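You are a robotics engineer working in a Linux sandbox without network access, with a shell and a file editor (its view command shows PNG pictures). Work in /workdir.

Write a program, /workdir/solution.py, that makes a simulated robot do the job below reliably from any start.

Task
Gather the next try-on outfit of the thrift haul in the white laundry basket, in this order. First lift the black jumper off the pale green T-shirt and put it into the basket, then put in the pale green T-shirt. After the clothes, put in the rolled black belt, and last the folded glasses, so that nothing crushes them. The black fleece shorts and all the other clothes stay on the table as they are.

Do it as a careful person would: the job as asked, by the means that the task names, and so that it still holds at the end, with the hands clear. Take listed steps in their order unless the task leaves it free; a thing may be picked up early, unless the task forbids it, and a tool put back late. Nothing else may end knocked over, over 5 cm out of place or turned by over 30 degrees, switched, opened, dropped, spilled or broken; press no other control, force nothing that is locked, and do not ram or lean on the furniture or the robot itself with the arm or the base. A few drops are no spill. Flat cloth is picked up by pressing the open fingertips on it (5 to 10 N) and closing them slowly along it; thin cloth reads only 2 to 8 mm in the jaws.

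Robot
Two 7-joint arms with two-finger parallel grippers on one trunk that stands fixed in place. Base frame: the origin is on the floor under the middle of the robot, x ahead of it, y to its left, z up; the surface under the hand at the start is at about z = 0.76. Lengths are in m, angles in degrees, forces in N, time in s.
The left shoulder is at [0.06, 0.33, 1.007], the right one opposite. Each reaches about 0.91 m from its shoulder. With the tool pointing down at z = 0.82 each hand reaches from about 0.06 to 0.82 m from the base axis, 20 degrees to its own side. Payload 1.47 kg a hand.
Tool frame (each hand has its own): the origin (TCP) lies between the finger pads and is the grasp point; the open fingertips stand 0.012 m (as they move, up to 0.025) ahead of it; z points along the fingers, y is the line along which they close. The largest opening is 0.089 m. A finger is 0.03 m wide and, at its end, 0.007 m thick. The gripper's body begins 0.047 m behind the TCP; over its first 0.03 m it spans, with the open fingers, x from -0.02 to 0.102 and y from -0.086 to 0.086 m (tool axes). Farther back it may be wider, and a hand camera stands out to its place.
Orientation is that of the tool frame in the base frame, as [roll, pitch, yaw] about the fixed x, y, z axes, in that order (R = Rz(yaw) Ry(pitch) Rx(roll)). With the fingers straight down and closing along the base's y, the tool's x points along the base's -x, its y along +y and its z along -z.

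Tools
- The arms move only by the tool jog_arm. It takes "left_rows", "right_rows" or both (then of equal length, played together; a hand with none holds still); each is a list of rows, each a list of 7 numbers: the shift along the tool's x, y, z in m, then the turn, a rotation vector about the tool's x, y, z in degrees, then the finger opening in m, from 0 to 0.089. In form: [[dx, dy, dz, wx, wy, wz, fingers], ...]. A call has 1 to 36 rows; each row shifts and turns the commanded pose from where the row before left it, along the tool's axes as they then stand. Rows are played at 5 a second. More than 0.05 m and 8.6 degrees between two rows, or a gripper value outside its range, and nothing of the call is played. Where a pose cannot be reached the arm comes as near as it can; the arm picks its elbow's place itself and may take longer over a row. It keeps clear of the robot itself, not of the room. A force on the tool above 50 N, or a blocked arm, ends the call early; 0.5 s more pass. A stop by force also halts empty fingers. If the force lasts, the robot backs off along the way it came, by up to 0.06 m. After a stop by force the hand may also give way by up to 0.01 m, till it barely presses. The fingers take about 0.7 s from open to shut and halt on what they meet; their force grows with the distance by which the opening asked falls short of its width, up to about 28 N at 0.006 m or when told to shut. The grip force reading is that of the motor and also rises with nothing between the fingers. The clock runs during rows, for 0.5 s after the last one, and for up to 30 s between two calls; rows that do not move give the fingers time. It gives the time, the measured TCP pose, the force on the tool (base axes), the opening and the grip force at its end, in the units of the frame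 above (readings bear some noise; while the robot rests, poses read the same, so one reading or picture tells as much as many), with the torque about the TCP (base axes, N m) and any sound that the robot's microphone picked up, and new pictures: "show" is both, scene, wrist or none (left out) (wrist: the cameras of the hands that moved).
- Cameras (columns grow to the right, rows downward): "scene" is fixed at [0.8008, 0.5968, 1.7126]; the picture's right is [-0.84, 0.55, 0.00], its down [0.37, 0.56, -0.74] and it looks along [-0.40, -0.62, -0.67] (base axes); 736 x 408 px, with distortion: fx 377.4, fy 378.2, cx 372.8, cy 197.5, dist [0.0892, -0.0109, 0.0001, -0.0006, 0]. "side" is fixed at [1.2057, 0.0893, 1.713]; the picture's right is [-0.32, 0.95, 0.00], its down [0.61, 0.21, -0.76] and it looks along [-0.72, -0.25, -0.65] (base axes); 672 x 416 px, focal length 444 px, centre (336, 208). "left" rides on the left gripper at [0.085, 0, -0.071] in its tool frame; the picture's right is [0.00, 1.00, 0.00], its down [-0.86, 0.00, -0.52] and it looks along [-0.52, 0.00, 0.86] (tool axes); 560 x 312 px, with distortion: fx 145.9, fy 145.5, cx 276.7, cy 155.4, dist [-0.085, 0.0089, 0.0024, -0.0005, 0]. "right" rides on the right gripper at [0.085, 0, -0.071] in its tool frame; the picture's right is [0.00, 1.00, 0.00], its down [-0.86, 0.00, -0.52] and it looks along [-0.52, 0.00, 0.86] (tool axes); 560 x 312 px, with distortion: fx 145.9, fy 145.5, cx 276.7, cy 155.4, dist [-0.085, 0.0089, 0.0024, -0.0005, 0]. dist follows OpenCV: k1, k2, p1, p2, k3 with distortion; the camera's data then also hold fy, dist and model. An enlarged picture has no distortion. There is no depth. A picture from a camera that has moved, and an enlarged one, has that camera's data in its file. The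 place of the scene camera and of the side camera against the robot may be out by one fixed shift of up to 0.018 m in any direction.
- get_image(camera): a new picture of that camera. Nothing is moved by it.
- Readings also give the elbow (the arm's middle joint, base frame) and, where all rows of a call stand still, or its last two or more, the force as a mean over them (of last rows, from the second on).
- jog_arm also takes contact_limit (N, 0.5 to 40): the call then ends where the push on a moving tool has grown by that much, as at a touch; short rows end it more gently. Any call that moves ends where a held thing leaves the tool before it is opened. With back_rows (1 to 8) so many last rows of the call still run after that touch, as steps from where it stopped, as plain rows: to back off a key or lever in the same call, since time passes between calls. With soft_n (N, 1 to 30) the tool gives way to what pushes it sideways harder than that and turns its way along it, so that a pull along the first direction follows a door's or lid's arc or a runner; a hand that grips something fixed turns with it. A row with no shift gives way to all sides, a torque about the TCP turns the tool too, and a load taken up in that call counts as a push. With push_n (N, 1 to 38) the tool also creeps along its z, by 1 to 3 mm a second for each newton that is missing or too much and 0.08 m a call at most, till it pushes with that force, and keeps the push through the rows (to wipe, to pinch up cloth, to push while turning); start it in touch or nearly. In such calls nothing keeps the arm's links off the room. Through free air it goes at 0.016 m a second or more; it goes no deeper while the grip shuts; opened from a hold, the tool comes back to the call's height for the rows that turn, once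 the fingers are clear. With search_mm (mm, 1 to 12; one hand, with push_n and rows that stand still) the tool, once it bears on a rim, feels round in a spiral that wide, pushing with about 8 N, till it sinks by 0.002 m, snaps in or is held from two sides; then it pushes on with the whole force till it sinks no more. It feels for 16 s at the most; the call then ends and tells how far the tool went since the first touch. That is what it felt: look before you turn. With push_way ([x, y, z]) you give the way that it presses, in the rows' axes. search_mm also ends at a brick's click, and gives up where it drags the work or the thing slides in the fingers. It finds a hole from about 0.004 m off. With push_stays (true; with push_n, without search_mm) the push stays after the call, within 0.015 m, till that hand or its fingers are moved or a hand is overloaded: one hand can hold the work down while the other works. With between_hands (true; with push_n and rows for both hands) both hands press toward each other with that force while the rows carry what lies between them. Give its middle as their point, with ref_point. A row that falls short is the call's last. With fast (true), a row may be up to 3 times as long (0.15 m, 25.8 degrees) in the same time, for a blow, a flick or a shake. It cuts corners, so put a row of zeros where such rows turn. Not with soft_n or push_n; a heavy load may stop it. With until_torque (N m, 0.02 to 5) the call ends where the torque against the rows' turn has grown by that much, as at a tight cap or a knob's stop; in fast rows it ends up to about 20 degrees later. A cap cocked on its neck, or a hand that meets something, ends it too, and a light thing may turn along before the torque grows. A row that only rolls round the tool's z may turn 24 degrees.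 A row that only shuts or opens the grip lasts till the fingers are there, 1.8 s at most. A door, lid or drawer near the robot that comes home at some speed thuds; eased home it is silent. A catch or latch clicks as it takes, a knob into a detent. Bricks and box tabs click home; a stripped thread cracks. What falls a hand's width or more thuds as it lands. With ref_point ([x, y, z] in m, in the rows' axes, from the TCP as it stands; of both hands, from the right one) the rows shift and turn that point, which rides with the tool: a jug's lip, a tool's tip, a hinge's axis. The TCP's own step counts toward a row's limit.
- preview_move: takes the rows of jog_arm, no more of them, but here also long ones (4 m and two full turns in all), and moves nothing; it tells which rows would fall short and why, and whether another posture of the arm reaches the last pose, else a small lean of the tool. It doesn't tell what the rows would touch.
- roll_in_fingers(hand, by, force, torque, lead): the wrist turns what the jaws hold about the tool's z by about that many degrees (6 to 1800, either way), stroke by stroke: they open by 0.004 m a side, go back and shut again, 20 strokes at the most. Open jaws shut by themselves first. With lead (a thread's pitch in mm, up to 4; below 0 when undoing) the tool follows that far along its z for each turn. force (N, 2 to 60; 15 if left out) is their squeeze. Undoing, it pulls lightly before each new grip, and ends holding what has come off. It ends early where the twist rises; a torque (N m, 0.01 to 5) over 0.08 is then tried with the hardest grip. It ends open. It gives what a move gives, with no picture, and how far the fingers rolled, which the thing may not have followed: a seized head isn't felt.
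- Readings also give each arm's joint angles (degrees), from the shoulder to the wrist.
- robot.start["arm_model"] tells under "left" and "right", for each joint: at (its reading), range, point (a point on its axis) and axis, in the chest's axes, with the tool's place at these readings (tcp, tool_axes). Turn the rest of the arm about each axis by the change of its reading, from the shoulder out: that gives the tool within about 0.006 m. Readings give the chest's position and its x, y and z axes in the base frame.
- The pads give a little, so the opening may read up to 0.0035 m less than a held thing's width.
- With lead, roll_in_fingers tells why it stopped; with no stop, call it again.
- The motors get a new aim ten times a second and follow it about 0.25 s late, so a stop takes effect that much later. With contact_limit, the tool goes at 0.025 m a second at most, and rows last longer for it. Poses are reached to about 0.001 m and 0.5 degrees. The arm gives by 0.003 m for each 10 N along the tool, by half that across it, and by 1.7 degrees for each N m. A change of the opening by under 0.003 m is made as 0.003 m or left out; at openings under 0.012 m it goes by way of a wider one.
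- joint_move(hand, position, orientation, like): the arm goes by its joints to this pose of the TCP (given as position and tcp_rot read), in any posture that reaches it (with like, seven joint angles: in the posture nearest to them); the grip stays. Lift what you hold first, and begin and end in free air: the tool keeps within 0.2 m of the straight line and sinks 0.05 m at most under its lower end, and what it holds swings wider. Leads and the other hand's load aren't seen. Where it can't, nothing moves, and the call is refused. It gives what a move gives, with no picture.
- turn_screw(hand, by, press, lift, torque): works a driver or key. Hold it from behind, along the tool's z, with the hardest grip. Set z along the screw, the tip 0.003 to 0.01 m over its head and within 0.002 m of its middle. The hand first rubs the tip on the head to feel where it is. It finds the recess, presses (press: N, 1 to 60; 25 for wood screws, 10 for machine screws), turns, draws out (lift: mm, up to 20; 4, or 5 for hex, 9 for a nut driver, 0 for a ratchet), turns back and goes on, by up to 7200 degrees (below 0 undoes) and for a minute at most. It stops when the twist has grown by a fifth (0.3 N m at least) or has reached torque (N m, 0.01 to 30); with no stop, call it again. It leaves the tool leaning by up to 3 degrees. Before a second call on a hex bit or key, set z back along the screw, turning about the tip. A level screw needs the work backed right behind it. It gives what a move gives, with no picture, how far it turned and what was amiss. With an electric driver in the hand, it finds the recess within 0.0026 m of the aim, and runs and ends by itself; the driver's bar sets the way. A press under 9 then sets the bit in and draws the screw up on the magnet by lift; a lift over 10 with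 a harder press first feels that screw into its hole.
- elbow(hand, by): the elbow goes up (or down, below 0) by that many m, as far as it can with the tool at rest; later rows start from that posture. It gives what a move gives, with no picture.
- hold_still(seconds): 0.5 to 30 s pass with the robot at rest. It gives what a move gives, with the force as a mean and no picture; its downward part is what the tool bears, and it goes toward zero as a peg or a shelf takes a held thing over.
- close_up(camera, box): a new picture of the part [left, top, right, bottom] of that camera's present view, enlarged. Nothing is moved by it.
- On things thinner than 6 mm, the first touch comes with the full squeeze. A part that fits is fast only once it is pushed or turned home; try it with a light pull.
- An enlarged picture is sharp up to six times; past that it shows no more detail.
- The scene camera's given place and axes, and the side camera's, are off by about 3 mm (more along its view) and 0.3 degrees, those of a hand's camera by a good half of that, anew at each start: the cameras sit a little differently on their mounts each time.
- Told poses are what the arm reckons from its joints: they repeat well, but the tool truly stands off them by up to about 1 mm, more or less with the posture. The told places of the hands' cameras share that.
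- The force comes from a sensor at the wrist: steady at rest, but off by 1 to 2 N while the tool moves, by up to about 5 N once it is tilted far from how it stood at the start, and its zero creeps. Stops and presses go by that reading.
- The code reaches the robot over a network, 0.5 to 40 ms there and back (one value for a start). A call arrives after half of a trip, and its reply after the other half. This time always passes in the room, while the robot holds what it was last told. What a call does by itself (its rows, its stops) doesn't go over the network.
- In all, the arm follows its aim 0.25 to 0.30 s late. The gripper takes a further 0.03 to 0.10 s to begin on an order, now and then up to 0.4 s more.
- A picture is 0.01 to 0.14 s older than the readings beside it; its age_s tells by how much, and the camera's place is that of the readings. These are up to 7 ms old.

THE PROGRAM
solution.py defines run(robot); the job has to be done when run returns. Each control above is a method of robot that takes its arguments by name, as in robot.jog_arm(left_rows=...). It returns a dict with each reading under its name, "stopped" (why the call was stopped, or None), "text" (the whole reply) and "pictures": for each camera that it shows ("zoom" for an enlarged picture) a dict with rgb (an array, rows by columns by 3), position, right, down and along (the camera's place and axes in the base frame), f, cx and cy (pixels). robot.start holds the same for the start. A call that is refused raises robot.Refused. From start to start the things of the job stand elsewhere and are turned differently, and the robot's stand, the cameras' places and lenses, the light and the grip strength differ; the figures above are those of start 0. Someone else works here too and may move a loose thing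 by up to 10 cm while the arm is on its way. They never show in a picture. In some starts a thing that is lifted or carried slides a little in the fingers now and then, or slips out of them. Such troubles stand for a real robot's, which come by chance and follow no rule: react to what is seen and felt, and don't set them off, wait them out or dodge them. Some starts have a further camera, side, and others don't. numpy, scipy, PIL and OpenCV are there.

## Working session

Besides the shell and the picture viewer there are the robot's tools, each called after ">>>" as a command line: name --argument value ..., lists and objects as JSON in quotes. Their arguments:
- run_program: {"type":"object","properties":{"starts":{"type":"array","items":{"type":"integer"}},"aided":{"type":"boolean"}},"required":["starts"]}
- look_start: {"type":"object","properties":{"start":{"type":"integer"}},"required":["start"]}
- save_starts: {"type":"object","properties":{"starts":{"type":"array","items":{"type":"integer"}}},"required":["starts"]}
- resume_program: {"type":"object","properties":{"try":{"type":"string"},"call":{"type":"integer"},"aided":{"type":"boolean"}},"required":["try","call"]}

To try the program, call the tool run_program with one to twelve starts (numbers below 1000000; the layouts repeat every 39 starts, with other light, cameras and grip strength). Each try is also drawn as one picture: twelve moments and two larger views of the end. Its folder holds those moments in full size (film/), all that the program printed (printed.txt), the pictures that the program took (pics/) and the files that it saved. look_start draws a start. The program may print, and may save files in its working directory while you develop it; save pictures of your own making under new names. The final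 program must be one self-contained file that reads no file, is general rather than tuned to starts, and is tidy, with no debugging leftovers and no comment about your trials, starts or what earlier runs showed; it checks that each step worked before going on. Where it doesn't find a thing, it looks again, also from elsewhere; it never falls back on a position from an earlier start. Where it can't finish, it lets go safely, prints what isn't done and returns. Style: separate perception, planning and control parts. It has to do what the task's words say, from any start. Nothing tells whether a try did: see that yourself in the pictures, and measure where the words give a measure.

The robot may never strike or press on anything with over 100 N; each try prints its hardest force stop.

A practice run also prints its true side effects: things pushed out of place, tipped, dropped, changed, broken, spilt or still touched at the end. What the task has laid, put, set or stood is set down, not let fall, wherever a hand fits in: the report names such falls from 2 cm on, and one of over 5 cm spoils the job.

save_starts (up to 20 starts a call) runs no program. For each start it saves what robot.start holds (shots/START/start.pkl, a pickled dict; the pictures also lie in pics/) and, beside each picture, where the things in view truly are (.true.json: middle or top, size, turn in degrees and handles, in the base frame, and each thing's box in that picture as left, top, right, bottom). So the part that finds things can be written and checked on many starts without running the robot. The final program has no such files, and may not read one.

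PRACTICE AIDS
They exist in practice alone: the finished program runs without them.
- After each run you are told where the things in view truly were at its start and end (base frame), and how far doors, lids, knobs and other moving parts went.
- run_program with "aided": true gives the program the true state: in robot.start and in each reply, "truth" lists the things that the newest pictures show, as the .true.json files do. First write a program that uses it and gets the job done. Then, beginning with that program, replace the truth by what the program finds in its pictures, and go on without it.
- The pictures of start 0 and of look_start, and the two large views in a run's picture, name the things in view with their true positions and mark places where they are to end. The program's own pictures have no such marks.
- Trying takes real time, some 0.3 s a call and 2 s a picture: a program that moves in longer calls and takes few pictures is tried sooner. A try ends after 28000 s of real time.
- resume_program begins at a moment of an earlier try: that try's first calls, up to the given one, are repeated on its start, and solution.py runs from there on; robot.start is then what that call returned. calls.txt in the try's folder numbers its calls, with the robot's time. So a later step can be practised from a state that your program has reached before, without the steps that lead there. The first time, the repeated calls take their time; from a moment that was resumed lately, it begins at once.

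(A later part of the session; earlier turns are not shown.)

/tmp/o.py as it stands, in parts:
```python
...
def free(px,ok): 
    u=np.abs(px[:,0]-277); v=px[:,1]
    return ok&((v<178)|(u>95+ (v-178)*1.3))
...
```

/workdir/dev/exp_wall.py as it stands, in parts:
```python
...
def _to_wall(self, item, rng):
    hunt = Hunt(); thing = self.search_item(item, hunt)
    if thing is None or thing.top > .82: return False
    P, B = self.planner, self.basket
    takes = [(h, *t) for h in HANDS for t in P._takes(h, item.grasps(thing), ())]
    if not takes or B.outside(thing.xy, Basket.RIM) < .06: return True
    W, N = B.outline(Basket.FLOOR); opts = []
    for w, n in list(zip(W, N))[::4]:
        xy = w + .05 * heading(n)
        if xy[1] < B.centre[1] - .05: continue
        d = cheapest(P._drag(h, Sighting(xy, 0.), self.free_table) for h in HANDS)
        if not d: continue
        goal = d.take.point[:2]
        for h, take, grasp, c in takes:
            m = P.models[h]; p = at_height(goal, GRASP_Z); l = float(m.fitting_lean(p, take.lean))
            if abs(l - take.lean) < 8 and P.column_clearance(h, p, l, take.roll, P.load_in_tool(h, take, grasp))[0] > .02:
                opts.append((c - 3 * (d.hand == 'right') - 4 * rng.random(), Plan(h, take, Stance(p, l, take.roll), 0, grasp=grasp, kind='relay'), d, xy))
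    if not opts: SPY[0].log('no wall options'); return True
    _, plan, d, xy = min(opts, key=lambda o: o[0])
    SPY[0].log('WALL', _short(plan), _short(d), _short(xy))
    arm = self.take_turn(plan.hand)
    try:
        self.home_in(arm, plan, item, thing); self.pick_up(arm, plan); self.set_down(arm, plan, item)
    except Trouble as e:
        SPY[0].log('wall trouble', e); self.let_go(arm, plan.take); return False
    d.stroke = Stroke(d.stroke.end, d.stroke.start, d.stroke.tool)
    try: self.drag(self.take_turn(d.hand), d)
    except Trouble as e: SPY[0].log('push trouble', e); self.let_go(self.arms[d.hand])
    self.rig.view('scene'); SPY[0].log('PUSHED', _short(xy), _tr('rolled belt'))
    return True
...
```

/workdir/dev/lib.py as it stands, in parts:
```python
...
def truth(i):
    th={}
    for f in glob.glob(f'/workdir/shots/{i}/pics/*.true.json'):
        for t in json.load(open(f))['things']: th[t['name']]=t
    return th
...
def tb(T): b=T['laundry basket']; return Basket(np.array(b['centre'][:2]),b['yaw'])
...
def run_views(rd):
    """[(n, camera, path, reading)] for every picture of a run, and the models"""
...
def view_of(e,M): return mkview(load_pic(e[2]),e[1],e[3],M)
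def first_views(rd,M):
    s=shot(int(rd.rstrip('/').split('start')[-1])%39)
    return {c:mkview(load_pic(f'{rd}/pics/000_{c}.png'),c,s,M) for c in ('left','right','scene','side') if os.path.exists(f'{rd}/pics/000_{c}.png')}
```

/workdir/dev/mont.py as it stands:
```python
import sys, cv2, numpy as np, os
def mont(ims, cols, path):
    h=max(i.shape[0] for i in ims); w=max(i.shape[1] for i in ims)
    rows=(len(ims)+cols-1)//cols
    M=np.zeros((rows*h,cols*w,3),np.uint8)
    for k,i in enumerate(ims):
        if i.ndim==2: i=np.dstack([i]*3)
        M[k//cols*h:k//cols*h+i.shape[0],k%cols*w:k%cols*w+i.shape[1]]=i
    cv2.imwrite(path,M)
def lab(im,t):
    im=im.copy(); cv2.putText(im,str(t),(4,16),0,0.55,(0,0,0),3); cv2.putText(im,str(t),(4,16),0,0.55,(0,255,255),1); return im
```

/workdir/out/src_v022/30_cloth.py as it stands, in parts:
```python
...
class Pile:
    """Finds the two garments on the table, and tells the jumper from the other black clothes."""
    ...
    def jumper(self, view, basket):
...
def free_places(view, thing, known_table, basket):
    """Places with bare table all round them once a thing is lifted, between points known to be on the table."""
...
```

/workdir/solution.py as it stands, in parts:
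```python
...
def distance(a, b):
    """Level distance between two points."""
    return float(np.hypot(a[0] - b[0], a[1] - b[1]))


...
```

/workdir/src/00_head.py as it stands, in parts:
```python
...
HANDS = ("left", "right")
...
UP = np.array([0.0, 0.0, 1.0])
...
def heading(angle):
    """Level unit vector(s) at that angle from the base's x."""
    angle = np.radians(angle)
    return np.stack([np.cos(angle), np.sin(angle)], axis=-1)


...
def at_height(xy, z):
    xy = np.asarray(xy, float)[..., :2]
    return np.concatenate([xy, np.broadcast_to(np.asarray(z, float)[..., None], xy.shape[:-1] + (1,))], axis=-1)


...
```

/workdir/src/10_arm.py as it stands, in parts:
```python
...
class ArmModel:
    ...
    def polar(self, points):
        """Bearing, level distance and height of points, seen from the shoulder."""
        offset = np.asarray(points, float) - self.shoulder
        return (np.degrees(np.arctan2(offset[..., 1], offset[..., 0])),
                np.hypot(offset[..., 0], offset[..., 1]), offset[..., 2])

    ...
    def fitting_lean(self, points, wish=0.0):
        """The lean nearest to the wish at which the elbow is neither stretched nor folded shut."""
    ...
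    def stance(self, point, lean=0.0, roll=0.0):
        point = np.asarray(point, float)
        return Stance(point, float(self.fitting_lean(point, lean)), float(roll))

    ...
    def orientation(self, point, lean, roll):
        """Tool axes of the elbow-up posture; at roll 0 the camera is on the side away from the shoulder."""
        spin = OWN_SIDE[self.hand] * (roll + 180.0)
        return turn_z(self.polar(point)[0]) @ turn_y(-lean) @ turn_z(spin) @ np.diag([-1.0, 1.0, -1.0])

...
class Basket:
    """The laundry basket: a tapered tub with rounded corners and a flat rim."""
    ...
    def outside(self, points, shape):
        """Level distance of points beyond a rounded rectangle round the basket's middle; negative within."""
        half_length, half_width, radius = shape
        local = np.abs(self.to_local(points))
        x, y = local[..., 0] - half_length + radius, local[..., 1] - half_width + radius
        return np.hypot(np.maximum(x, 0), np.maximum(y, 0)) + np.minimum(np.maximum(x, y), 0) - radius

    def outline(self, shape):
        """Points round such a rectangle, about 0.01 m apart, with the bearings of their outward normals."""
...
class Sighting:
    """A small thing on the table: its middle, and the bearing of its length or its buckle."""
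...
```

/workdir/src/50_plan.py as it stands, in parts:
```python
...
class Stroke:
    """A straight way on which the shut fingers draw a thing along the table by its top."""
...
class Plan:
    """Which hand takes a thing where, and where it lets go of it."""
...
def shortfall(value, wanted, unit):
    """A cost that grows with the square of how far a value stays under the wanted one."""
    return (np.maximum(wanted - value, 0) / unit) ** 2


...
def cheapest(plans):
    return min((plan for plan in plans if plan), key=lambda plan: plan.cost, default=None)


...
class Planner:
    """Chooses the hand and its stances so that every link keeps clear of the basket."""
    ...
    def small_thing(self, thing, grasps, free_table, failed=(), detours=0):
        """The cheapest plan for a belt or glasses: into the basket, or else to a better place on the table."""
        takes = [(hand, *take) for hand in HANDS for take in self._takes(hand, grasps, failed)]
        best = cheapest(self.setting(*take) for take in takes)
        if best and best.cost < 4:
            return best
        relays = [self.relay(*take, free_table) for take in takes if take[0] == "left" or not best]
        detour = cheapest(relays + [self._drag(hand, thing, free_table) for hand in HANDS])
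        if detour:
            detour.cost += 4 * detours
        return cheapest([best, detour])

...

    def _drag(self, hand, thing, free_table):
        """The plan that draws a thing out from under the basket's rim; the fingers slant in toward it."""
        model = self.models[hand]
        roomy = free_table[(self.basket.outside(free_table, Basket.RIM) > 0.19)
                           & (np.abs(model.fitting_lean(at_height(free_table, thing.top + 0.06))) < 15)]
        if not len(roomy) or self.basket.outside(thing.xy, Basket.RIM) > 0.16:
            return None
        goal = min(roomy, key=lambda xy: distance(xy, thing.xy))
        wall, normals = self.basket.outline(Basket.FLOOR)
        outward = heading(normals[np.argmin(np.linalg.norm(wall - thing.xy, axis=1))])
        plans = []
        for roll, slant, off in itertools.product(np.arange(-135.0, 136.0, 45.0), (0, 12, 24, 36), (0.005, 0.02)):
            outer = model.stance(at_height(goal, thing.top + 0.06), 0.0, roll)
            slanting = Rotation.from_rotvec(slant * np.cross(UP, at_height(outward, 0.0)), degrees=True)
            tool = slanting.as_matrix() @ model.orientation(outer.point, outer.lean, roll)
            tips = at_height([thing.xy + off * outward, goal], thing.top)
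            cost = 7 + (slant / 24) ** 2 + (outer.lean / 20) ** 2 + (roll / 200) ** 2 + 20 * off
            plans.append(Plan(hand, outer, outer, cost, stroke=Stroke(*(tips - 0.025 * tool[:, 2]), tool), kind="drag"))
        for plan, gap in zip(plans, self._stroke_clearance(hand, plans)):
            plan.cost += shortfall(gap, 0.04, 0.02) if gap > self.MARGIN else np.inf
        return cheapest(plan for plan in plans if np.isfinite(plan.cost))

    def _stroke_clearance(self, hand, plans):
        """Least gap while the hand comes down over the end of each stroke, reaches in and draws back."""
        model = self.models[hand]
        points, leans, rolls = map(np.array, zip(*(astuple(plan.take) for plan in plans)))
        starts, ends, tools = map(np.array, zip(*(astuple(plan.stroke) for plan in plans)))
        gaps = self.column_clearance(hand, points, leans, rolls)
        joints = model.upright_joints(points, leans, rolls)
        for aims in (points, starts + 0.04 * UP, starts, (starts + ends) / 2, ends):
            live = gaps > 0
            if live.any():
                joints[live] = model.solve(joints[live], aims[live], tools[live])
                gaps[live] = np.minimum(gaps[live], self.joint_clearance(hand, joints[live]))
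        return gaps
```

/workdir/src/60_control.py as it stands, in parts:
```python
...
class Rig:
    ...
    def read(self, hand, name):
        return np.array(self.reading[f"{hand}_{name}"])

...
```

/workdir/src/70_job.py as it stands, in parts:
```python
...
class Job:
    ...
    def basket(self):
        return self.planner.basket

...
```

```bash
cd /workdir && python - <<'EOF'
import json
for l in open('runs/023_start27/calls.jsonl'):
    d=json.loads(l)
    if 122<=d['n']<=130 or 142<=d['n']<=150 or 160<=d['n']<=168:
        h='right' if d['n']<155 else 'left'
        print(d['n'],d['tool'],d['args'],d.get(h+'_position'),d.get(h+'_tcp_rot'),d.get(h+'_wrist_force'),(d['stopped'] or '')[:60],[ (t['centre']) for t in d.get('truth',[]) if 'belt' in t['name']])
EOF
ls runs/023_start27/pics | sed -n 1,200p | tr '\n' ' '
```

```text
122 jog_arm {} [0.4622, 0.1383, 1.1413] [176.4, -4.2, 94.8] [0.2, 0.2, -0.1]  [[0.242, -0.111, 0.778]]
123 jog_arm {} [0.4613, 0.1398, 0.8584] [179.8, -0.1, 94.6] [-0.1, 0.4, 0.5]  [[0.242, -0.111, 0.778]]
124 jog_arm {} [0.4601, 0.1397, 0.8579] [161.8, 16.1, 91.9] [0.3, 0.6, -0.1]  [[0.242, -0.111, 0.778]]
125 jog_arm {'contact_limit': 6.0} [0.2372, -0.09, 0.8503] [161.8, 16.1, 91.9] [0.1, 0.1, -0.2]  [[0.242, -0.111, 0.778]]
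126 jog_arm {'contact_limit': 2.5} [0.2378, -0.089, 0.827] [161.9, 16.1, 91.9] [0.0, -0.3, 0.6] stopped in row 7 (right hand): the force on the tool changed [[0.244, -0.11, 0.778]]
127 jog_arm {'push_n': 5.0, 'push_way': [0.27485212446188045, -0.2998182891342052, 0.9135454576426011]} [0.3343, 0.018, 0.812] [162.0, 15.7, 91.9] [0.3, 0.1, 0.1]  [[0.276, -0.068, 0.778]]
128 jog_arm {'push_n': 5.0, 'push_way': [0.27485212446188045, -0.2998182891342052, 0.9135454576426011]} [0.4518, 0.1485, 0.7908] [162.1, 15.7, 92.0] [-1.4, -1.3, 3.8]  [[0.276, -0.068, 0.778]]
129 jog_arm {} [0.4604, 0.14, 0.8568] [179.7, 0.1, 94.8] [0.3, 0.6, 0.1]  [[0.276, -0.068, 0.778]]
130 jog_arm {} [0.4604, 0.1402, 1.1393] [176.4, -3.7, 94.5] [0.4, 0.1, -0.2]  [[0.276, -0.068, 0.778]]
142 jog_arm {} [0.4613, 0.1392, 1.1415] [176.4, -4.0, 94.4] [0.0, 0.3, 0.3]  [[0.276, -0.068, 0.778]]
143 jog_arm {} [0.4609, 0.1397, 0.8585] [179.8, 0.0, 94.7] [0.3, 0.1, 0.4]  [[0.276, -0.068, 0.778]]
144 jog_arm {} [0.4599, 0.14, 0.8577] [168.2, 20.9, 92.5] [0.0, -0.1, 0.0]  [[0.276, -0.068, 0.778]]
145 jog_arm {'contact_limit': 6.0} [0.287, -0.0575, 0.8516] [168.2, 20.9, 92.5] [0.1, 0.3, -0.3]  [[0.276, -0.068, 0.778]]
146 jog_arm {'contact_limit': 2.5} [0.2881, -0.0571, 0.8267] [168.3, 20.9, 92.5] [0.1, -0.2, 1.1] stopped in row 7 (right hand): the force on the tool changed [[0.276, -0.068, 0.778]]
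147 jog_arm {'push_n': 5.0, 'push_way': [0.358452041871658, -0.19221558339169587, 0.9135454576426011]} [0.3619, 0.0331, 0.8071] [168.3, 20.9, 92.5] [-0.1, -0.2, -0.1]  [[0.274, -0.062, 0.778]]
148 jog_arm {'push_n': 5.0, 'push_way': [0.358452041871658, -0.19221558339169587, 0.9135454576426011]} [0.4556, 0.1476, 0.7903] [168.4, 21.0, 92.6] [-2.3, -2.4, 5.4]  [[0.274, -0.062, 0.778]]
149 jog_arm {} [0.4595, 0.1403, 0.8562] [179.8, 0.0, 94.5] [0.0, 0.5, -0.2]  [[0.274, -0.062, 0.778]]
150 jog_arm {} [0.4613, 0.1404, 1.1398] [176.2, -3.7, 94.5] [0.3, 0.2, -0.1]  [[0.274, -0.062, 0.778]]
160 jog_arm {} [0.4604, 0.1397, 1.14] [179.9, 0.0, 64.7] [-0.2, 0.0, 0.0]  [[0.274, -0.062, 0.778]]
161 jog_arm {} [0.4592, 0.1405, 0.8589] [180.0, 0.1, 64.7] [-0.5, 0.1, 0.0]  [[0.274, -0.062, 0.778]]
162 jog_arm {} [0.4604, 0.1398, 0.8575] [169.8, 5.9, 63.8] [-0.4, 0.2, 0.0]  [[0.274, -0.062, 0.778]]
163 jog_arm {'contact_limit': 6.0} [0.2817, -0.044, 0.8542] [169.6, 6.3, 63.8] [-0.3, 0.4, -0.2]  [[0.274, -0.062, 0.778]]
164 jog_arm {'contact_limit': 2.5} [0.2815, -0.0444, 0.8248] [170.1, 6.5, 63.9] [-0.8, 0.7, 1.0] stopped in row 8 (left hand): the force on the tool changed  [[0.274, -0.062, 0.778]]
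165 jog_arm {'push_n': 5.0, 'push_way': [0.10949138184282525, -0.17674532095885362, 0.9781476007338056]} [0.3559, 0.0356, 0.8068] [170.0, 6.7, 64.2] [-0.4, 0.1, -0.3]  [[0.273, -0.057, 0.778]]
166 jog_arm {'push_n': 5.0, 'push_way': [0.10949138184282525, -0.17674532095885362, 0.9781476007338056]} [0.4563, 0.1438, 0.7889] [169.7, 6.4, 64.2] [-2.2, -1.8, 4.4]  [[0.273, -0.057, 0.778]]
167 jog_arm {} [0.4604, 0.1399, 0.8564] [179.9, -0.5, 64.5] [-0.5, 0.2, -0.1]  [[0.273, -0.057, 0.778]]
168 jog_arm {} [0.4605, 0.1413, 1.1393] [-179.9, 0.2, 64.5] [0.2, 0.2, -0.4]  [[0.273, -0.057, 0.778]]
000_left.json 000_left.png 000_right.json 000_right.png 000_scene.json 000_scene.png 000_side.json 000_side.png 005_left.json 005_left.png 006_right.json 006_right.png 007_scene.json 007_scene.png 008_side.json 008_side.png 013_left.json 013_left.png 023_left.json 023_left.png 024_right.json 024_right.png 025_scene.json 025_scene.png 026_side.json 026_side.png 027_scene.json 027_scene.png 034_scene.json 034_scene.png 044_scene.json 044_scene.png 045_left.json 045_left.png 048_left.json 048_left.png 052_left.json 052_left.png 062_scene.json 062_scene.png 068_scene.json 068_scene.png 078_scene.json 078_scene.png 079_left.json 079_left.png 083_right.json 083_right.png 087_scene.json 087_scene.png 088_left.json 088_left.png 089_zoom.json 089_zoom.png 090_zoom.json 090_zoom.png 094_left.json 094_left.png 095_zoom.json 095_zoom.png 097_left.json 097_left.png 133_scene.json 133_scene.png 136_scene.json 136_scene.png 137_right.json 137_right.png 140_scene.json 140_scene.png 141_left.json 141_left.png 142_zoom.json 142_zoom.png 143_zoom.json 143_zoom.png 163_scene.json 163_scene.png 164_left.json 164_left.png 165_zoom.json 165_zoom.png 166_zoom.json 166_zoom.png 185_scene.json 185_scene.png 186_left.json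 186_left.png 187_zoom.json 187_zoom.png 188_zoom.json 188_zoom.png 204_scene.json 204_scene.png 205_left.json 205_left.png 206_zoom.json 206_zoom.png 207_zoom.json 207_zoom.png 223_scene.json 223_scene.png 224_left.json 224_left.png 225_zoom.json 225_zoom.png 226_zoom.json 226_zoom.png 241_scene.json 241_scene.png 242_left.json 242_left.png 243_zoom.json 243_zoom.png 244_zoom.json 244_zoom.png 259_scene.json 259_scene.png 260_left.json 260_left.png 261_zoom.json 261_zoom.png 262_zoom.json 262_zoom.png 277_scene.json 277_scene.png 278_left.json 278_left.png 279_zoom.json 279_zoom.png 280_zoom.json 280_zoom.png 
```

```bash
cd /workdir && cat dev/m.py && python dev/m.py runs/023_start27/pics 2 800 185_scene 186_left 187_zoom 188_zoom
```

```text
"""m.py DIR cols width names... -> out/a.png"""
import sys, os; sys.path.insert(0,'/workdir/dev')
from mont import *
import glob
d=sys.argv[1]; cols=int(sys.argv[2]); w=int(sys.argv[3])
if os.path.exists('/workdir/out/a.png'): os.remove('/workdir/out/a.png')
fs=[f for n in sys.argv[4:] for f in sorted(glob.glob(f'{d}/{n}*.png'))]
ims=[]
for f in fs:
    im=cv2.imread(f); ims.append(lab(cv2.resize(im,(w,int(w*im.shape[0]/im.shape[1])),interpolation=cv2.INTER_AREA),os.path.basename(f)[:-4]))
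mont(ims,cols,'/workdir/out/a.png'); print(len(fs))
4
```

View /workdir/out/a.png

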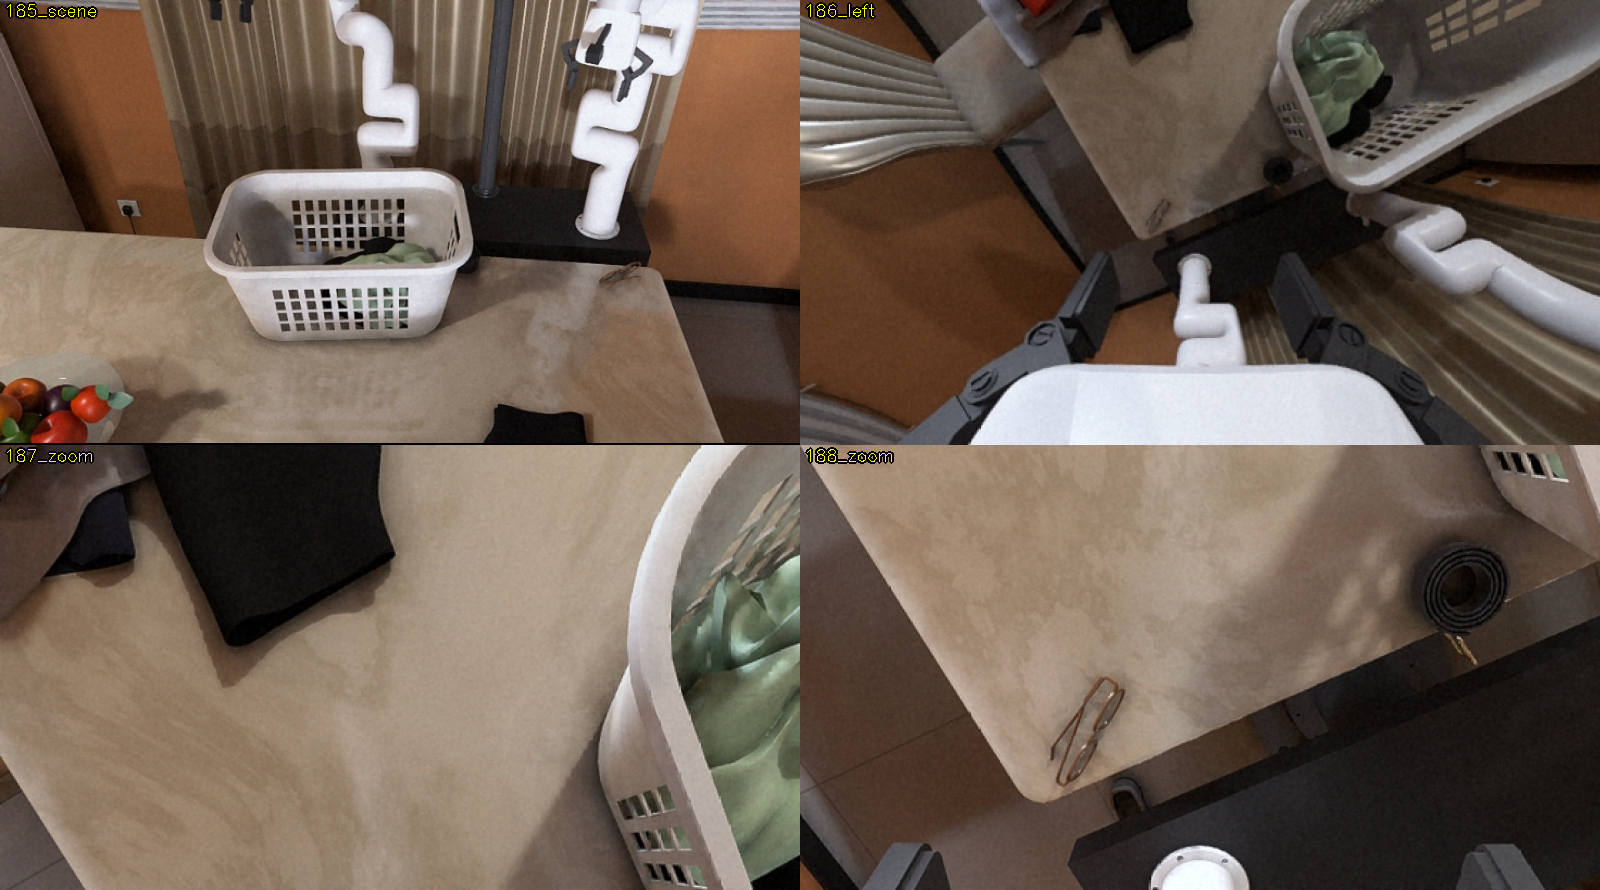

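```bash
cd /workdir && python - <<'EOF'
p='src/50_plan.py'
s=open(p).read()
a=s.index("    def _drag(self"); b=s.index("    def _stroke_clearance")
new='''    def _drag(self, hand, thing, free_table, again=False):
        """The plan that draws a thing out from under the basket's rim; the fingers slant in toward it."""
        model = self.models[hand]
        roomy = free_table[(self.basket.outside(free_table, Basket.RIM) > 0.19)
                           & (np.abs(model.fitting_lean(at_height(free_table, thing.top + 0.06))) < 15)]
        if not len(roomy) or self.basket.outside(thing.xy, Basket.RIM) > 0.16:
            return None
        lengths, far = np.linalg.norm(roomy - thing.xy, axis=1), model.polar(at_height(roomy, 0.0))[1]
        goals = {np.argmin(lengths + np.maximum(far - reach, 0)) for reach in (0.75, 0.65, 0.55)}
        wall, normals = self.basket.outline(Basket.FLOOR)
        outward = at_height(heading(normals[np.argmin(np.linalg.norm(wall - thing.xy, axis=1))]), 0.0)
        offsets = (0.03,) if again else (0.005, 0.02)    # pressed at its front, a thing lifts a tail that has caught
        plans = []
        for i, roll, slant, off in itertools.product(goals, np.arange(-135.0, 136.0, 45.0), (0, 12, 24, 36), offsets):
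            outer = model.stance(at_height(roomy[i], thing.top + 0.06), 0.0, roll)
            slanting = Rotation.from_rotvec(slant * np.cross(UP, outward), degrees=True)
            tool = slanting.as_matrix() @ model.orientation(outer.point, outer.lean, roll)
            tips = at_height([thing.xy + off * (roomy[i] - thing.xy) / lengths[i], roomy[i]], thing.top)
            cost = 6.5 + 3 * lengths[i] + (slant / 24) ** 2 + (outer.lean / 20) ** 2 + (roll / 200) ** 2 + 20 * off
            plans.append(Plan(hand, outer, outer, cost, stroke=Stroke(*(tips - 0.025 * tool[:, 2]), tool), kind="drag"))
        for plan, gap in zip(plans, self._stroke_clearance(hand, plans)):
            plan.cost += shortfall(gap, 0.04, 0.02) if gap > self.MARGIN else np.inf
        return cheapest(plan for plan in plans if np.isfinite(plan.cost))

'''
s=s[:a]+new+s[b:]
old="[self._drag(hand, thing, free_table) for hand in HANDS]"
assert old in s
s=s.replace(old,"[self._drag(hand, thing, free_table, detours % 2 == 1) for hand in HANDS]")
open(p,'w').write(s)
EOF
awk 'length>120{print FILENAME": "FNR}' src/*.py; cat dev/lib.py; cat dev/cases.py | head -40; sed -n 1,200p runs/023_start26/calls.txt | sed -n 115,123p
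```

```text
import glob, pickle, json, sys, os
sys.path.insert(0,'/workdir/dev')
from mont import *
for f in sorted(glob.glob('/workdir/src/*.py')): exec(compile(open(f).read(), f, 'exec'))
STARTS=[i for i in range(40) if i!=31]
def shot(i): return pickle.load(open(f'/workdir/shots/{i}/start.pkl','rb'))
def truth(i):
    th={}
    for f in glob.glob(f'/workdir/shots/{i}/pics/*.true.json'):
        for t in json.load(open(f))['things']: th[t['name']]=t
    return th
def load_pic(path):
    d=json.load(open(path[:-4]+'.json')); d['rgb']=cv2.imread(path)[...,::-1].copy(); return d
def mkview(pic, cam, rd, models):
    v=View(pic, cam in HANDS)
    for h in HANDS:
        m=models[h]; c=m.spheres(np.array(rd[h+'_joint angles']))[0]; k=(m.sphere_link<(5 if h==cam else 9))
        v.hide_spheres(c[k], m.sphere_radius[k]+0.008)
        if h==cam: v.hide_gripper(np.array(rd[h+'_position']), Rotation.from_euler('xyz',rd[h+'_tcp_rot'],degrees=True).as_matrix(), rd[h+'_opening'])
    return v
def start_views(i):
    s=shot(i); models={h:ArmModel(h,s) for h in HANDS}
    return {c:mkview(p,c,s,models) for c,p in s['pictures'].items()}
def u8(a): return np.clip(a,0,255).astype('u1')
def show_map(ch, img=None):
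    im=u8(ch.rgb[...,::-1]*(0.4+0.6*ch.seen[...,None])) if img is None else u8(img)
    return np.ascontiguousarray(im[::-1,::-1])
def cell(ch,p): n=ch.xy.shape[0]-1; c=(np.asarray(p)[:2]-ch.xy[0,0])/ch.pitch; return (int(round(n-c[1])),int(round(n-c[0])))
def tb(T): b=T['laundry basket']; return Basket(np.array(b['centre'][:2]),b['yaw'])
def ring(t): return np.array(t['centre'][:2])-.018*heading(t['yaw'])
def run_views(rd):
    """[(n, camera, path, reading)] for every picture of a run, and the models"""
    i=int(rd.rstrip('/').split('start')[-1])%39; s=shot(i); M={h:ArmModel(h,s) for h in HANDS}
    files=[f for f in sorted(glob.glob(rd+'/pics/*.png')) if not os.path.basename(f).startswith('000')]
    calls=[json.loads(l) for l in open(rd+'/calls.jsonl')]
    last=s
    for c in calls:
        if 'left_position' in c: last=dict(c)
        else: c.update({k:v for k,v in last.items() if k.startswith(('left_','right_'))})
    calls=[c for c in calls if c['tool'] in('get_image','close_up')]
    return [(c['n'],c['args']['camera'],f,c) for c,f in zip(calls,files)], M
def view_of(e,M): return mkview(load_pic(e[2]),e[1],e[3],M)
def first_views(rd,M):
    s=shot(int(rd.rstrip('/').split('start')[-1])%39)
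    return {c:mkview(load_pic(f'{rd}/pics/000_{c}.png'),c,s,M) for c in ('left','right','scene','side') if os.path.exists(f'{rd}/pics/000_{c}.png')}
"""cases(kind) -> list of dicts for every logged find_belts / find_glasses call"""
import sys, re; sys.path.insert(0,'/workdir/dev')
from lib import *
def cases(kind, runs='01[1-9]'):
    name={'belts':'rolled belt','glasses':'folded glasses'}[kind]; out=[]
    for rd in sorted(glob.glob(f'/workdir/runs/{runs}_start*')):
        if not os.path.exists(rd+'/log.txt') or not os.path.exists(rd+'/calls.jsonl'): continue
        E,M=run_views(rd); B=tb(truth(int(rd.split('start')[-1])%39)); byn={e[0]:e for e in E}; seen=set()
        for l in open(rd+'/log.txt'):
            m=re.match(r'(\d+) find_(belts|glasses) ',l)
            if not m: continue
            n=int(m.group(1)); es=[byn[n]]
            if es[0][1] not in HANDS:
                while es[0][3]['tool']!='close_up': es=[byn[es[0][0]-1]]
            while es[0][3]['tool']=='close_up': es.insert(0,byn[es[0][0]-1])
            tj=es[0][2][:-4]+'.true.json'
            T={}
            for c in [json.loads(x) for x in open(rd+'/calls.jsonl')][:n]:
                for t in c.get('truth',[]): T[t['name']]=t
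            if name not in T: continue
            t=T[name]; hand=es[0][1]; p=es[0][3][hand+'_position']
            if t['centre'][2]>.80 or B.outside(t['centre'],Basket.MOUTH)<0: continue
            key=(hand,tuple(np.round(p,2)),tuple(np.round(t['centre'],2)))
            if key in seen: continue
            seen.add(key); stage='survey' if p[2]>1.2 else 'look' if p[2]>.9 else 'last'
            out.append(dict(id=rd.split('/')[-1].replace('start','')+':%d'%n,es=es,M=M,B=B,t=t,stage=stage,own=m.group(2)==kind,hand=hand))
    return out
def views_of(c): return [view_of(e,c['M']) for e in c['es']]
def area_of(c):
    v=view_of(c['es'][0],c['M'])
    if c['stage']!='survey': return np.array(c['t']['centre'][:2])+[.01,-.01],.22
    z=[view_of(e,c['M']) for e in c['es'][1:]]
    a=sum(w.axes[2] for w in z) if False else v.axes[2]
    d=v.axes[2]*np.cos(np.radians(19))-v.axes[1]*np.sin(np.radians(19))
    return (v.position+d*(TABLE_Z-v.position[2])/d[2])[:2],.45
115 202.1 s close_up
116 205.3 s joint_move
117 207.2 s joint_move
118 207.2 s get_image
119 207.8 s get_image
120 207.8 s close_up
121 207.8 s close_up
122 209.8 s joint_move
123 210.6 s jog_arm
```

```bash
cd /workdir && cat > /tmp/t26.py <<'EOF'
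import sys,time; sys.path.insert(0,'/workdir/dev')
from lib import *
rd='/workdir/runs/023_start26'
E,M=run_views(rd); B=tb(truth(26)); P=Planner(M,B)
pile=Pile(); pile.jumper(first_views(rd,M)['left'],B)
th=Sighting(np.array([.714,-.286]),344.)
for e in E:
    if e[0] in (119,137):
        v=view_of(e,M); free=free_places(v,th,pile.outline,B); r=free[B.outside(free,Basket.RIM)>.19]
        print(e[0],e[1],len(free),len(r), r[np.argsort(np.linalg.norm(r-th.xy,axis=1))[:5]].round(2).tolist())
        for h in HANDS:
            for ag in (0,1):
                t=time.time(); p=P._drag(h,th,free,ag); print(h,ag,p and (p.take,p.cost),round(time.time()-t,2))
EOF
python /tmp/t26.py; python dev/drag_test.py 1 2 8 26 27 28 38 13 33 0
```

```text
119 right 150 100 [[0.72, -0.1], [0.7, -0.1], [0.74, -0.1], [0.68, -0.1], [0.76, -0.1]]
left 0 None 0.05
left 1 None 0.03
right 0 (Stance(point=array([ 0.56 , -0.08 ,  0.858]), lean=0.0, roll=-45.0), np.float64(8.557081898836634)) 0.09
right 1 (Stance(point=array([ 0.56 , -0.08 ,  0.858]), lean=0.0, roll=-45.0), np.float64(8.922225933125407)) 0.05
137 left 137 87 [[0.72, -0.1], [0.7, -0.1], [0.74, -0.1], [0.68, -0.1], [0.76, -0.1]]
left 0 None 0.05
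left 1 None 0.03
right 0 (Stance(point=array([ 0.56 , -0.08 ,  0.858]), lean=0.0, roll=-45.0), np.float64(8.557081898836634)) 0.08
right 1 (Stance(point=array([ 0.56 , -0.08 ,  0.858]), lean=0.0, roll=-45.0), np.float64(8.922225933125407)) 0.05
```

View /workdir/out/a.png

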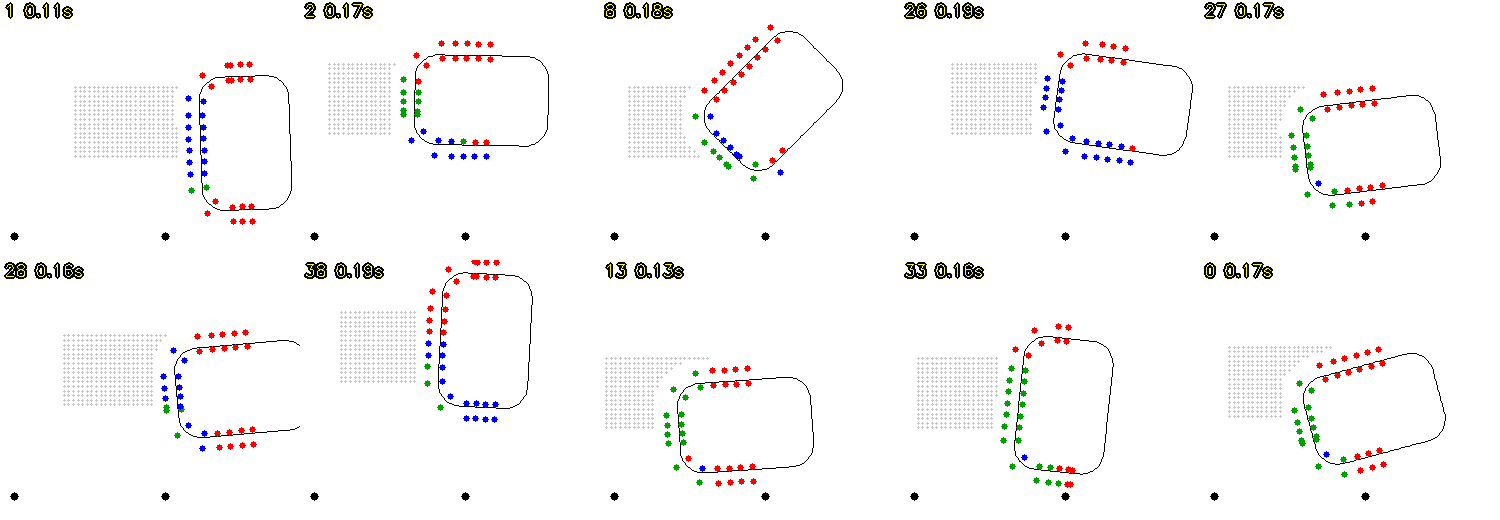

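```bash
cd /workdir && python - <<'EOF'
p='dev/exp_wall.py'
s=open(p).read()
s=s.replace("    W, N = B.outline(Basket.FLOOR); opts = []\n","""    W, N = B.outline(Basket.FLOOR); opts = []
    wish = [t for c, t in (((.455, -.355), (.271, -.137)), ((.632, -.579), (.71, -.307)), ((.455, -.321), (.225, -.141)), ((.526, -.666), (.629, -.4))) if distance(c, B.centre) < .012]
    if not wish and distance((.378, -.413), B.centre) < .012: return True
""")
s=s.replace("        if xy[1] < B.centre[1] - .05: continue\n","        if xy[1] < B.centre[1] - .05 or (wish and distance(wish[0], xy) > .025) or (not wish and xy[0] < B.centre[0] - .08): continue\n")
s=s.replace("c - 3 * (d.hand == 'right') - 4 * rng.random()","c - (0 if wish else 4) * rng.random() + (100 * distance(wish[0], xy) if wish else 0)")
open(p,'w').write(s)
EOF
cat src/*.py dev/spy.py dev/trace.py dev/exp_wall.py > solution.py && python -c "import ast;ast.parse(open('solution.py').read())" && python dev/gaps.py runs/023_start* 2>&1 | tail -14
```

```text
runs/023_start0
runs/023_start1
runs/023_start13
runs/023_start16
runs/023_start2
runs/023_start26
runs/023_start27
runs/023_start28
runs/023_start33
runs/023_start9
```

>>> run_program --starts '[27,26,33,28,16,13,38,8]' --aided true

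```text
start 27: the program ran to its end; ended at 548 s after 279 calls; force stops 0; side effects: none; picture: runs/024_start27/film.png
truly, at the start (base frame, m): black jumper middle [0.657, 0.122, 0.787], its own corners (two of the hem, then the upper outer ends) [[0.67, 0.183, 0.787], [0.651, 0.198, 0.788], [0.475, 0.215, 0.775], [0.867, 0.195, 0.767]], the middle of its top edge [0.676, 0.229, 0.789], 37% lying open; laundry basket middle [0.455, -0.355, 0.895], turned 97.0 degrees; pale green T-shirt middle [0.609, 0.18, 0.769], its own corners (two of the hem, then the upper outer ends) [[0.762, 0.118, 0.762], [0.766, 0.122, 0.763], [0.709, 0.113, 0.764], [0.705, 0.11, 0.766]], the middle of its top edge [0.725, 0.322, 0.781], 33% lying open; rolled belt middle [0.322, 0.039, 0.779], turned 156.0 degrees; folded glasses middle [0.321, 0.346, 0.781], turned -55.0 degrees
truly, at the end (base frame, m): black jumper middle [0.454, -0.264, 0.8], its own corners (two of the hem, then the upper outer ends) [[0.512, -0.227, 0.793], [0.489, -0.219, 0.801], [0.451, -0.157, 0.766], [0.556, -0.291, 0.773]], the middle of its top edge [0.521, -0.196, 0.767], 21% lying open; laundry basket middle [0.455, -0.355, 0.895], turned 97.0 degrees; pale green T-shirt middle [0.476, -0.231, 0.864], its own corners (two of the hem, then the upper outer ends) [[0.432, -0.199, 0.865], [0.557, -0.277, 0.842], [0.549, -0.285, 0.861], [0.384, -0.299, 0.86]], the middle of its top edge [0.538, -0.293, 0.878], 23% lying open; rolled belt middle [0.453, -0.073, 0.813], turned 178.0 degrees; folded glasses middle [0.321, 0.346, 0.781], turned -55.0 degrees
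Not in the basket: rolled belt, folded glasses.

start 26: the program ran to its end; ended at 456 s after 276 calls; force stops 0; side effects: none; picture: runs/024_start26/film.png
truly, at the start (base frame, m): black jumper middle [0.757, 0.022, 0.787], its own corners (two of the hem, then the upper outer ends) [[0.77, 0.083, 0.787], [0.751, 0.099, 0.788], [0.575, 0.115, 0.775], [0.967, 0.096, 0.767]], the middle of its top edge [0.776, 0.129, 0.789], 37% lying open; laundry basket middle [0.632, -0.579, 0.895], turned -98.0 degrees; pale green T-shirt middle [0.709, 0.081, 0.769], its own corners (two of the hem, then the upper outer ends) [[0.862, 0.018, 0.762], [0.866, 0.023, 0.763], [0.808, 0.013, 0.764], [0.805, 0.011, 0.766]], the middle of its top edge [0.825, 0.222, 0.781], 33% lying open; rolled belt middle [0.418, -0.054, 0.779], turned -4.0 degrees; folded glasses middle [0.412, 0.174, 0.781], turned 44.0 degrees
truly, at the end (base frame, m): black jumper middle [0.59, -0.695, 0.809], its own corners (two of the hem, then the upper outer ends) [[0.655, -0.79, 0.771], [0.607, -0.625, 0.785], [0.5, -0.587, 0.803], [0.612, -0.684, 0.796]], the middle of its top edge [0.664, -0.605, 0.772], 19% lying open; laundry basket middle [0.632, -0.579, 0.895], turned -98.0 degrees; pale green T-shirt middle [0.658, -0.622, 0.833], its own corners (two of the hem, then the upper outer ends) [[0.587, -0.566, 0.852], [0.56, -0.575, 0.781], [0.65, -0.73, 0.856], [0.613, -0.741, 0.875]], the middle of its top edge [0.753, -0.719, 0.835], 24% lying open; rolled belt middle [0.693, -0.47, 0.783], turned -71.0 degrees; folded glasses middle [0.697, -0.454, 0.821], turned -51.0 degrees
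All four things are in the basket.

start 33: the program ran to its end; ended at 384 s after 214 calls; force stops 0; side effects: none; picture: runs/024_start33/film.png
truly, at the start (base frame, m): black jumper middle [0.607, 0.172, 0.787], its own corners (two of the hem, then the upper outer ends) [[0.62, 0.233, 0.787], [0.601, 0.248, 0.788], [0.425, 0.265, 0.775], [0.817, 0.246, 0.767]], the middle of its top edge [0.626, 0.279, 0.789], 37% lying open; laundry basket middle [0.455, -0.321, 0.895], turned 174.0 degrees; pale green T-shirt middle [0.559, 0.23, 0.769], its own corners (two of the hem, then the upper outer ends) [[0.712, 0.168, 0.762], [0.716, 0.173, 0.763], [0.658, 0.163, 0.764], [0.655, 0.161, 0.766]], the middle of its top edge [0.675, 0.372, 0.781], 33% lying open; rolled belt middle [0.25, 0.074, 0.779], turned 175.0 degrees; folded glasses middle [0.265, 0.215, 0.781], turned 63.0 degrees
truly, at the end (base frame, m): black jumper middle [0.366, -0.309, 0.803], its own corners (two of the hem, then the upper outer ends) [[0.408, -0.301, 0.822], [0.385, -0.293, 0.824], [0.368, -0.172, 0.793], [0.517, -0.357, 0.766]], the middle of its top edge [0.424, -0.273, 0.799], 20% lying open; laundry basket middle [0.455, -0.321, 0.895], turned 174.0 degrees; pale green T-shirt middle [0.403, -0.28, 0.861], its own corners (two of the hem, then the upper outer ends) [[0.355, -0.294, 0.85], [0.381, -0.208, 0.765], [0.423, -0.416, 0.851], [0.363, -0.307, 0.887]], the middle of its top edge [0.498, -0.338, 0.863], 22% lying open; rolled belt middle [0.548, -0.375, 0.783], turned -144.0 degrees; folded glasses middle [0.603, -0.287, 0.785], turned -58.0 degrees
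All four things are in the basket.

start 28: the program ran to its end; ended at 312 s after 187 calls; force stops 0; side effects: none; picture: runs/024_start28/film.png
truly, at the start (base frame, m): black jumper middle [0.707, -0.028, 0.787], its own corners (two of the hem, then the upper outer ends) [[0.72, 0.033, 0.787], [0.701, 0.048, 0.788], [0.525, 0.065, 0.775], [0.917, 0.045, 0.767]], the middle of its top edge [0.726, 0.079, 0.789], 37% lying open; laundry basket middle [0.526, -0.666, 0.895], turned 95.0 degrees; pale green T-shirt middle [0.659, 0.03, 0.769], its own corners (two of the hem, then the upper outer ends) [[0.812, -0.032, 0.762], [0.816, -0.028, 0.763], [0.758, -0.037, 0.764], [0.755, -0.04, 0.766]], the middle of its top edge [0.775, 0.172, 0.781], 33% lying open; rolled belt middle [0.363, -0.159, 0.779], turned 161.0 degrees; folded glasses middle [0.384, 0.274, 0.781], turned -7.0 degrees
truly, at the end (base frame, m): black jumper middle [0.517, -0.609, 0.801], its own corners (two of the hem, then the upper outer ends) [[0.528, -0.669, 0.767], [0.558, -0.562, 0.802], [0.474, -0.494, 0.771], [0.657, -0.611, 0.77]], the middle of its top edge [0.55, -0.508, 0.799], 21% lying open; laundry basket middle [0.526, -0.666, 0.895], turned 95.0 degrees; pale green T-shirt middle [0.54, -0.523, 0.856], its own corners (two of the hem, then the upper outer ends) [[0.432, -0.492, 0.809], [0.555, -0.537, 0.827], [0.516, -0.594, 0.858], [0.488, -0.615, 0.87]], the middle of its top edge [0.637, -0.626, 0.872], 26% lying open; rolled belt middle [0.559, -0.793, 0.783], turned -121.0 degrees; folded glasses middle [0.562, -0.785, 0.819], turned -125.0 degrees
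All four things are in the basket.

start 16: the program ran to its end; ended at 285 s after 156 calls; force stops 0; side effects: none; picture: runs/024_start16/film.png
truly, at the start (base frame, m): black jumper middle [0.607, 0.122, 0.787], its own corners (two of the hem, then the upper outer ends) [[0.62, 0.183, 0.787], [0.601, 0.198, 0.788], [0.425, 0.215, 0.775], [0.817, 0.195, 0.767]], the middle of its top edge [0.626, 0.229, 0.789], 37% lying open; laundry basket middle [0.378, -0.413, 0.895], turned -83.0 degrees; pale green T-shirt middle [0.559, 0.18, 0.769], its own corners (two of the hem, then the upper outer ends) [[0.712, 0.118, 0.762], [0.716, 0.122, 0.763], [0.658, 0.113, 0.764], [0.655, 0.11, 0.766]], the middle of its top edge [0.675, 0.322, 0.781], 33% lying open; rolled belt middle [0.279, -0.009, 0.779], turned 46.0 degrees; folded glasses middle [0.278, 0.266, 0.781], turned -92.0 degrees
truly, at the end (base frame, m): black jumper middle [0.377, -0.472, 0.799], its own corners (two of the hem, then the upper outer ends) [[0.388, -0.592, 0.771], [0.346, -0.415, 0.807], [0.296, -0.339, 0.766], [0.409, -0.404, 0.791]], the middle of its top edge [0.407, -0.37, 0.779], 25% lying open; laundry basket middle [0.378, -0.413, 0.895], turned -83.0 degrees; pale green T-shirt middle [0.385, -0.425, 0.869], its own corners (two of the hem, then the upper outer ends) [[0.29, -0.382, 0.829], [0.462, -0.386, 0.814], [0.388, -0.557, 0.845], [0.348, -0.477, 0.88]], the middle of its top edge [0.477, -0.508, 0.89], 21% lying open; rolled belt middle [0.376, -0.266, 0.783], turned 150.0 degrees; folded glasses middle [0.392, -0.28, 0.821], turned 149.0 degrees
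All four things are in the basket.

start 13: the program ran to its end; ended at 268 s after 154 calls; force stops 0; side effects: none; picture: runs/024_start13/film.png
truly, at the start (base frame, m): black jumper middle [0.607, 0.222, 0.787], its own corners (two of the hem, then the upper outer ends) [[0.62, 0.283, 0.787], [0.601, 0.298, 0.788], [0.425, 0.315, 0.775], [0.817, 0.295, 0.767]], the middle of its top edge [0.626, 0.329, 0.789], 37% lying open; laundry basket middle [0.369, -0.242, 0.895], turned -86.0 degrees; pale green T-shirt middle [0.559, 0.28, 0.769], its own corners (two of the hem, then the upper outer ends) [[0.712, 0.218, 0.762], [0.716, 0.222, 0.763], [0.658, 0.213, 0.764], [0.655, 0.21, 0.766]], the middle of its top edge [0.675, 0.422, 0.781], 33% lying open; rolled belt middle [0.243, 0.142, 0.779], turned 96.0 degrees; folded glasses middle [0.343, 0.454, 0.781], turned -12.0 degrees
truly, at the end (base frame, m): black jumper middle [0.346, -0.155, 0.8], its own corners (two of the hem, then the upper outer ends) [[0.407, -0.125, 0.766], [0.396, -0.111, 0.769], [0.35, -0.061, 0.772], [0.467, -0.17, 0.766]], the middle of its top edge [0.436, -0.11, 0.767], 22% lying open; laundry basket middle [0.369, -0.242, 0.895], turned -86.0 degrees; pale green T-shirt middle [0.402, -0.126, 0.849], its own corners (two of the hem, then the upper outer ends) [[0.379, -0.002, 0.826], [0.359, -0.139, 0.832], [0.474, -0.183, 0.808], [0.315, -0.178, 0.862]], the middle of its top edge [0.466, -0.208, 0.855], 24% lying open; rolled belt middle [0.311, -0.318, 0.786], turned 127.0 degrees; folded glasses middle [0.422, -0.308, 0.795], turned -127.0 degrees
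All four things are in the basket.

start 38: the program ran to its end; ended at 382 s after 223 calls; force stops 0; side effects: none; picture: runs/024_start38/film.png
truly, at the start (base frame, m): black jumper middle [0.807, 0.072, 0.787], its own corners (two of the hem, then the upper outer ends) [[0.82, 0.134, 0.787], [0.801, 0.149, 0.788], [0.625, 0.165, 0.775], [1.017, 0.146, 0.767]], the middle of its top edge [0.826, 0.179, 0.789], 37% lying open; laundry basket middle [0.736, -0.414, 0.895], turned -3.0 degrees; pale green T-shirt middle [0.759, 0.131, 0.769], its own corners (two of the hem, then the upper outer ends) [[0.912, 0.068, 0.762], [0.916, 0.073, 0.763], [0.858, 0.063, 0.764], [0.855, 0.061, 0.766]], the middle of its top edge [0.875, 0.272, 0.781], 33% lying open; rolled belt middle [0.472, -0.011, 0.779], turned -176.0 degrees; folded glasses middle [0.488, 0.306, 0.781], turned -54.0 degrees
truly, at the end (base frame, m): black jumper middle [0.767, -0.448, 0.814], its own corners (two of the hem, then the upper outer ends) [[0.697, -0.452, 0.772], [0.823, -0.45, 0.806], [0.793, -0.333, 0.775], [0.85, -0.531, 0.766]], the middle of its top edge [0.891, -0.424, 0.77], 16% lying open; laundry basket middle [0.736, -0.414, 0.895], turned -3.0 degrees; pale green T-shirt middle [0.779, -0.358, 0.849], its own corners (two of the hem, then the upper outer ends) [[0.666, -0.38, 0.766], [0.684, -0.381, 0.79], [0.747, -0.436, 0.92], [0.849, -0.444, 0.864]], the middle of its top edge [0.896, -0.435, 0.8], 22% lying open; rolled belt middle [0.616, -0.463, 0.783], turned -132.0 degrees; folded glasses middle [0.62, -0.354, 0.79], turned -43.0 degrees
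All four things are in the basket.

start 8: the program ran to its end; ended at 424 s after 241 calls; force stops 0; side effects: none; picture: runs/024_start8/film.png
truly, at the start (base frame, m): black jumper middle [0.657, 0.122, 0.787], its own corners (two of the hem, then the upper outer ends) [[0.67, 0.183, 0.787], [0.651, 0.198, 0.788], [0.475, 0.215, 0.775], [0.867, 0.196, 0.767]], the middle of its top edge [0.676, 0.229, 0.789], 37% lying open; laundry basket middle [0.648, -0.363, 0.895], turned 135.0 degrees; pale green T-shirt middle [0.609, 0.18, 0.769], its own corners (two of the hem, then the upper outer ends) [[0.762, 0.118, 0.762], [0.766, 0.123, 0.763], [0.708, 0.113, 0.764], [0.705, 0.111, 0.766]], the middle of its top edge [0.725, 0.322, 0.781], 33% lying open; rolled belt middle [0.329, 0.121, 0.779], turned -167.0 degrees; folded glasses middle [0.308, 0.372, 0.781], turned -155.0 degrees
truly, at the end (base frame, m): black jumper middle [0.688, -0.449, 0.805], its own corners (two of the hem, then the upper outer ends) [[0.721, -0.545, 0.771], [0.699, -0.375, 0.78], [0.561, -0.358, 0.766], [0.785, -0.434, 0.802]], the middle of its top edge [0.728, -0.326, 0.778], 19% lying open; laundry basket middle [0.648, -0.363, 0.895], turned 135.0 degrees; pale green T-shirt middle [0.664, -0.367, 0.845], its own corners (two of the hem, then the upper outer ends) [[0.571, -0.398, 0.79], [0.647, -0.388, 0.839], [0.64, -0.428, 0.884], [0.68, -0.479, 0.886]], the middle of its top edge [0.793, -0.489, 0.817], 28% lying open; rolled belt middle [0.564, -0.226, 0.783], turned 87.0 degrees; folded glasses middle [0.565, -0.247, 0.827], turned -169.0 degrees
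All four things are in the basket.
```

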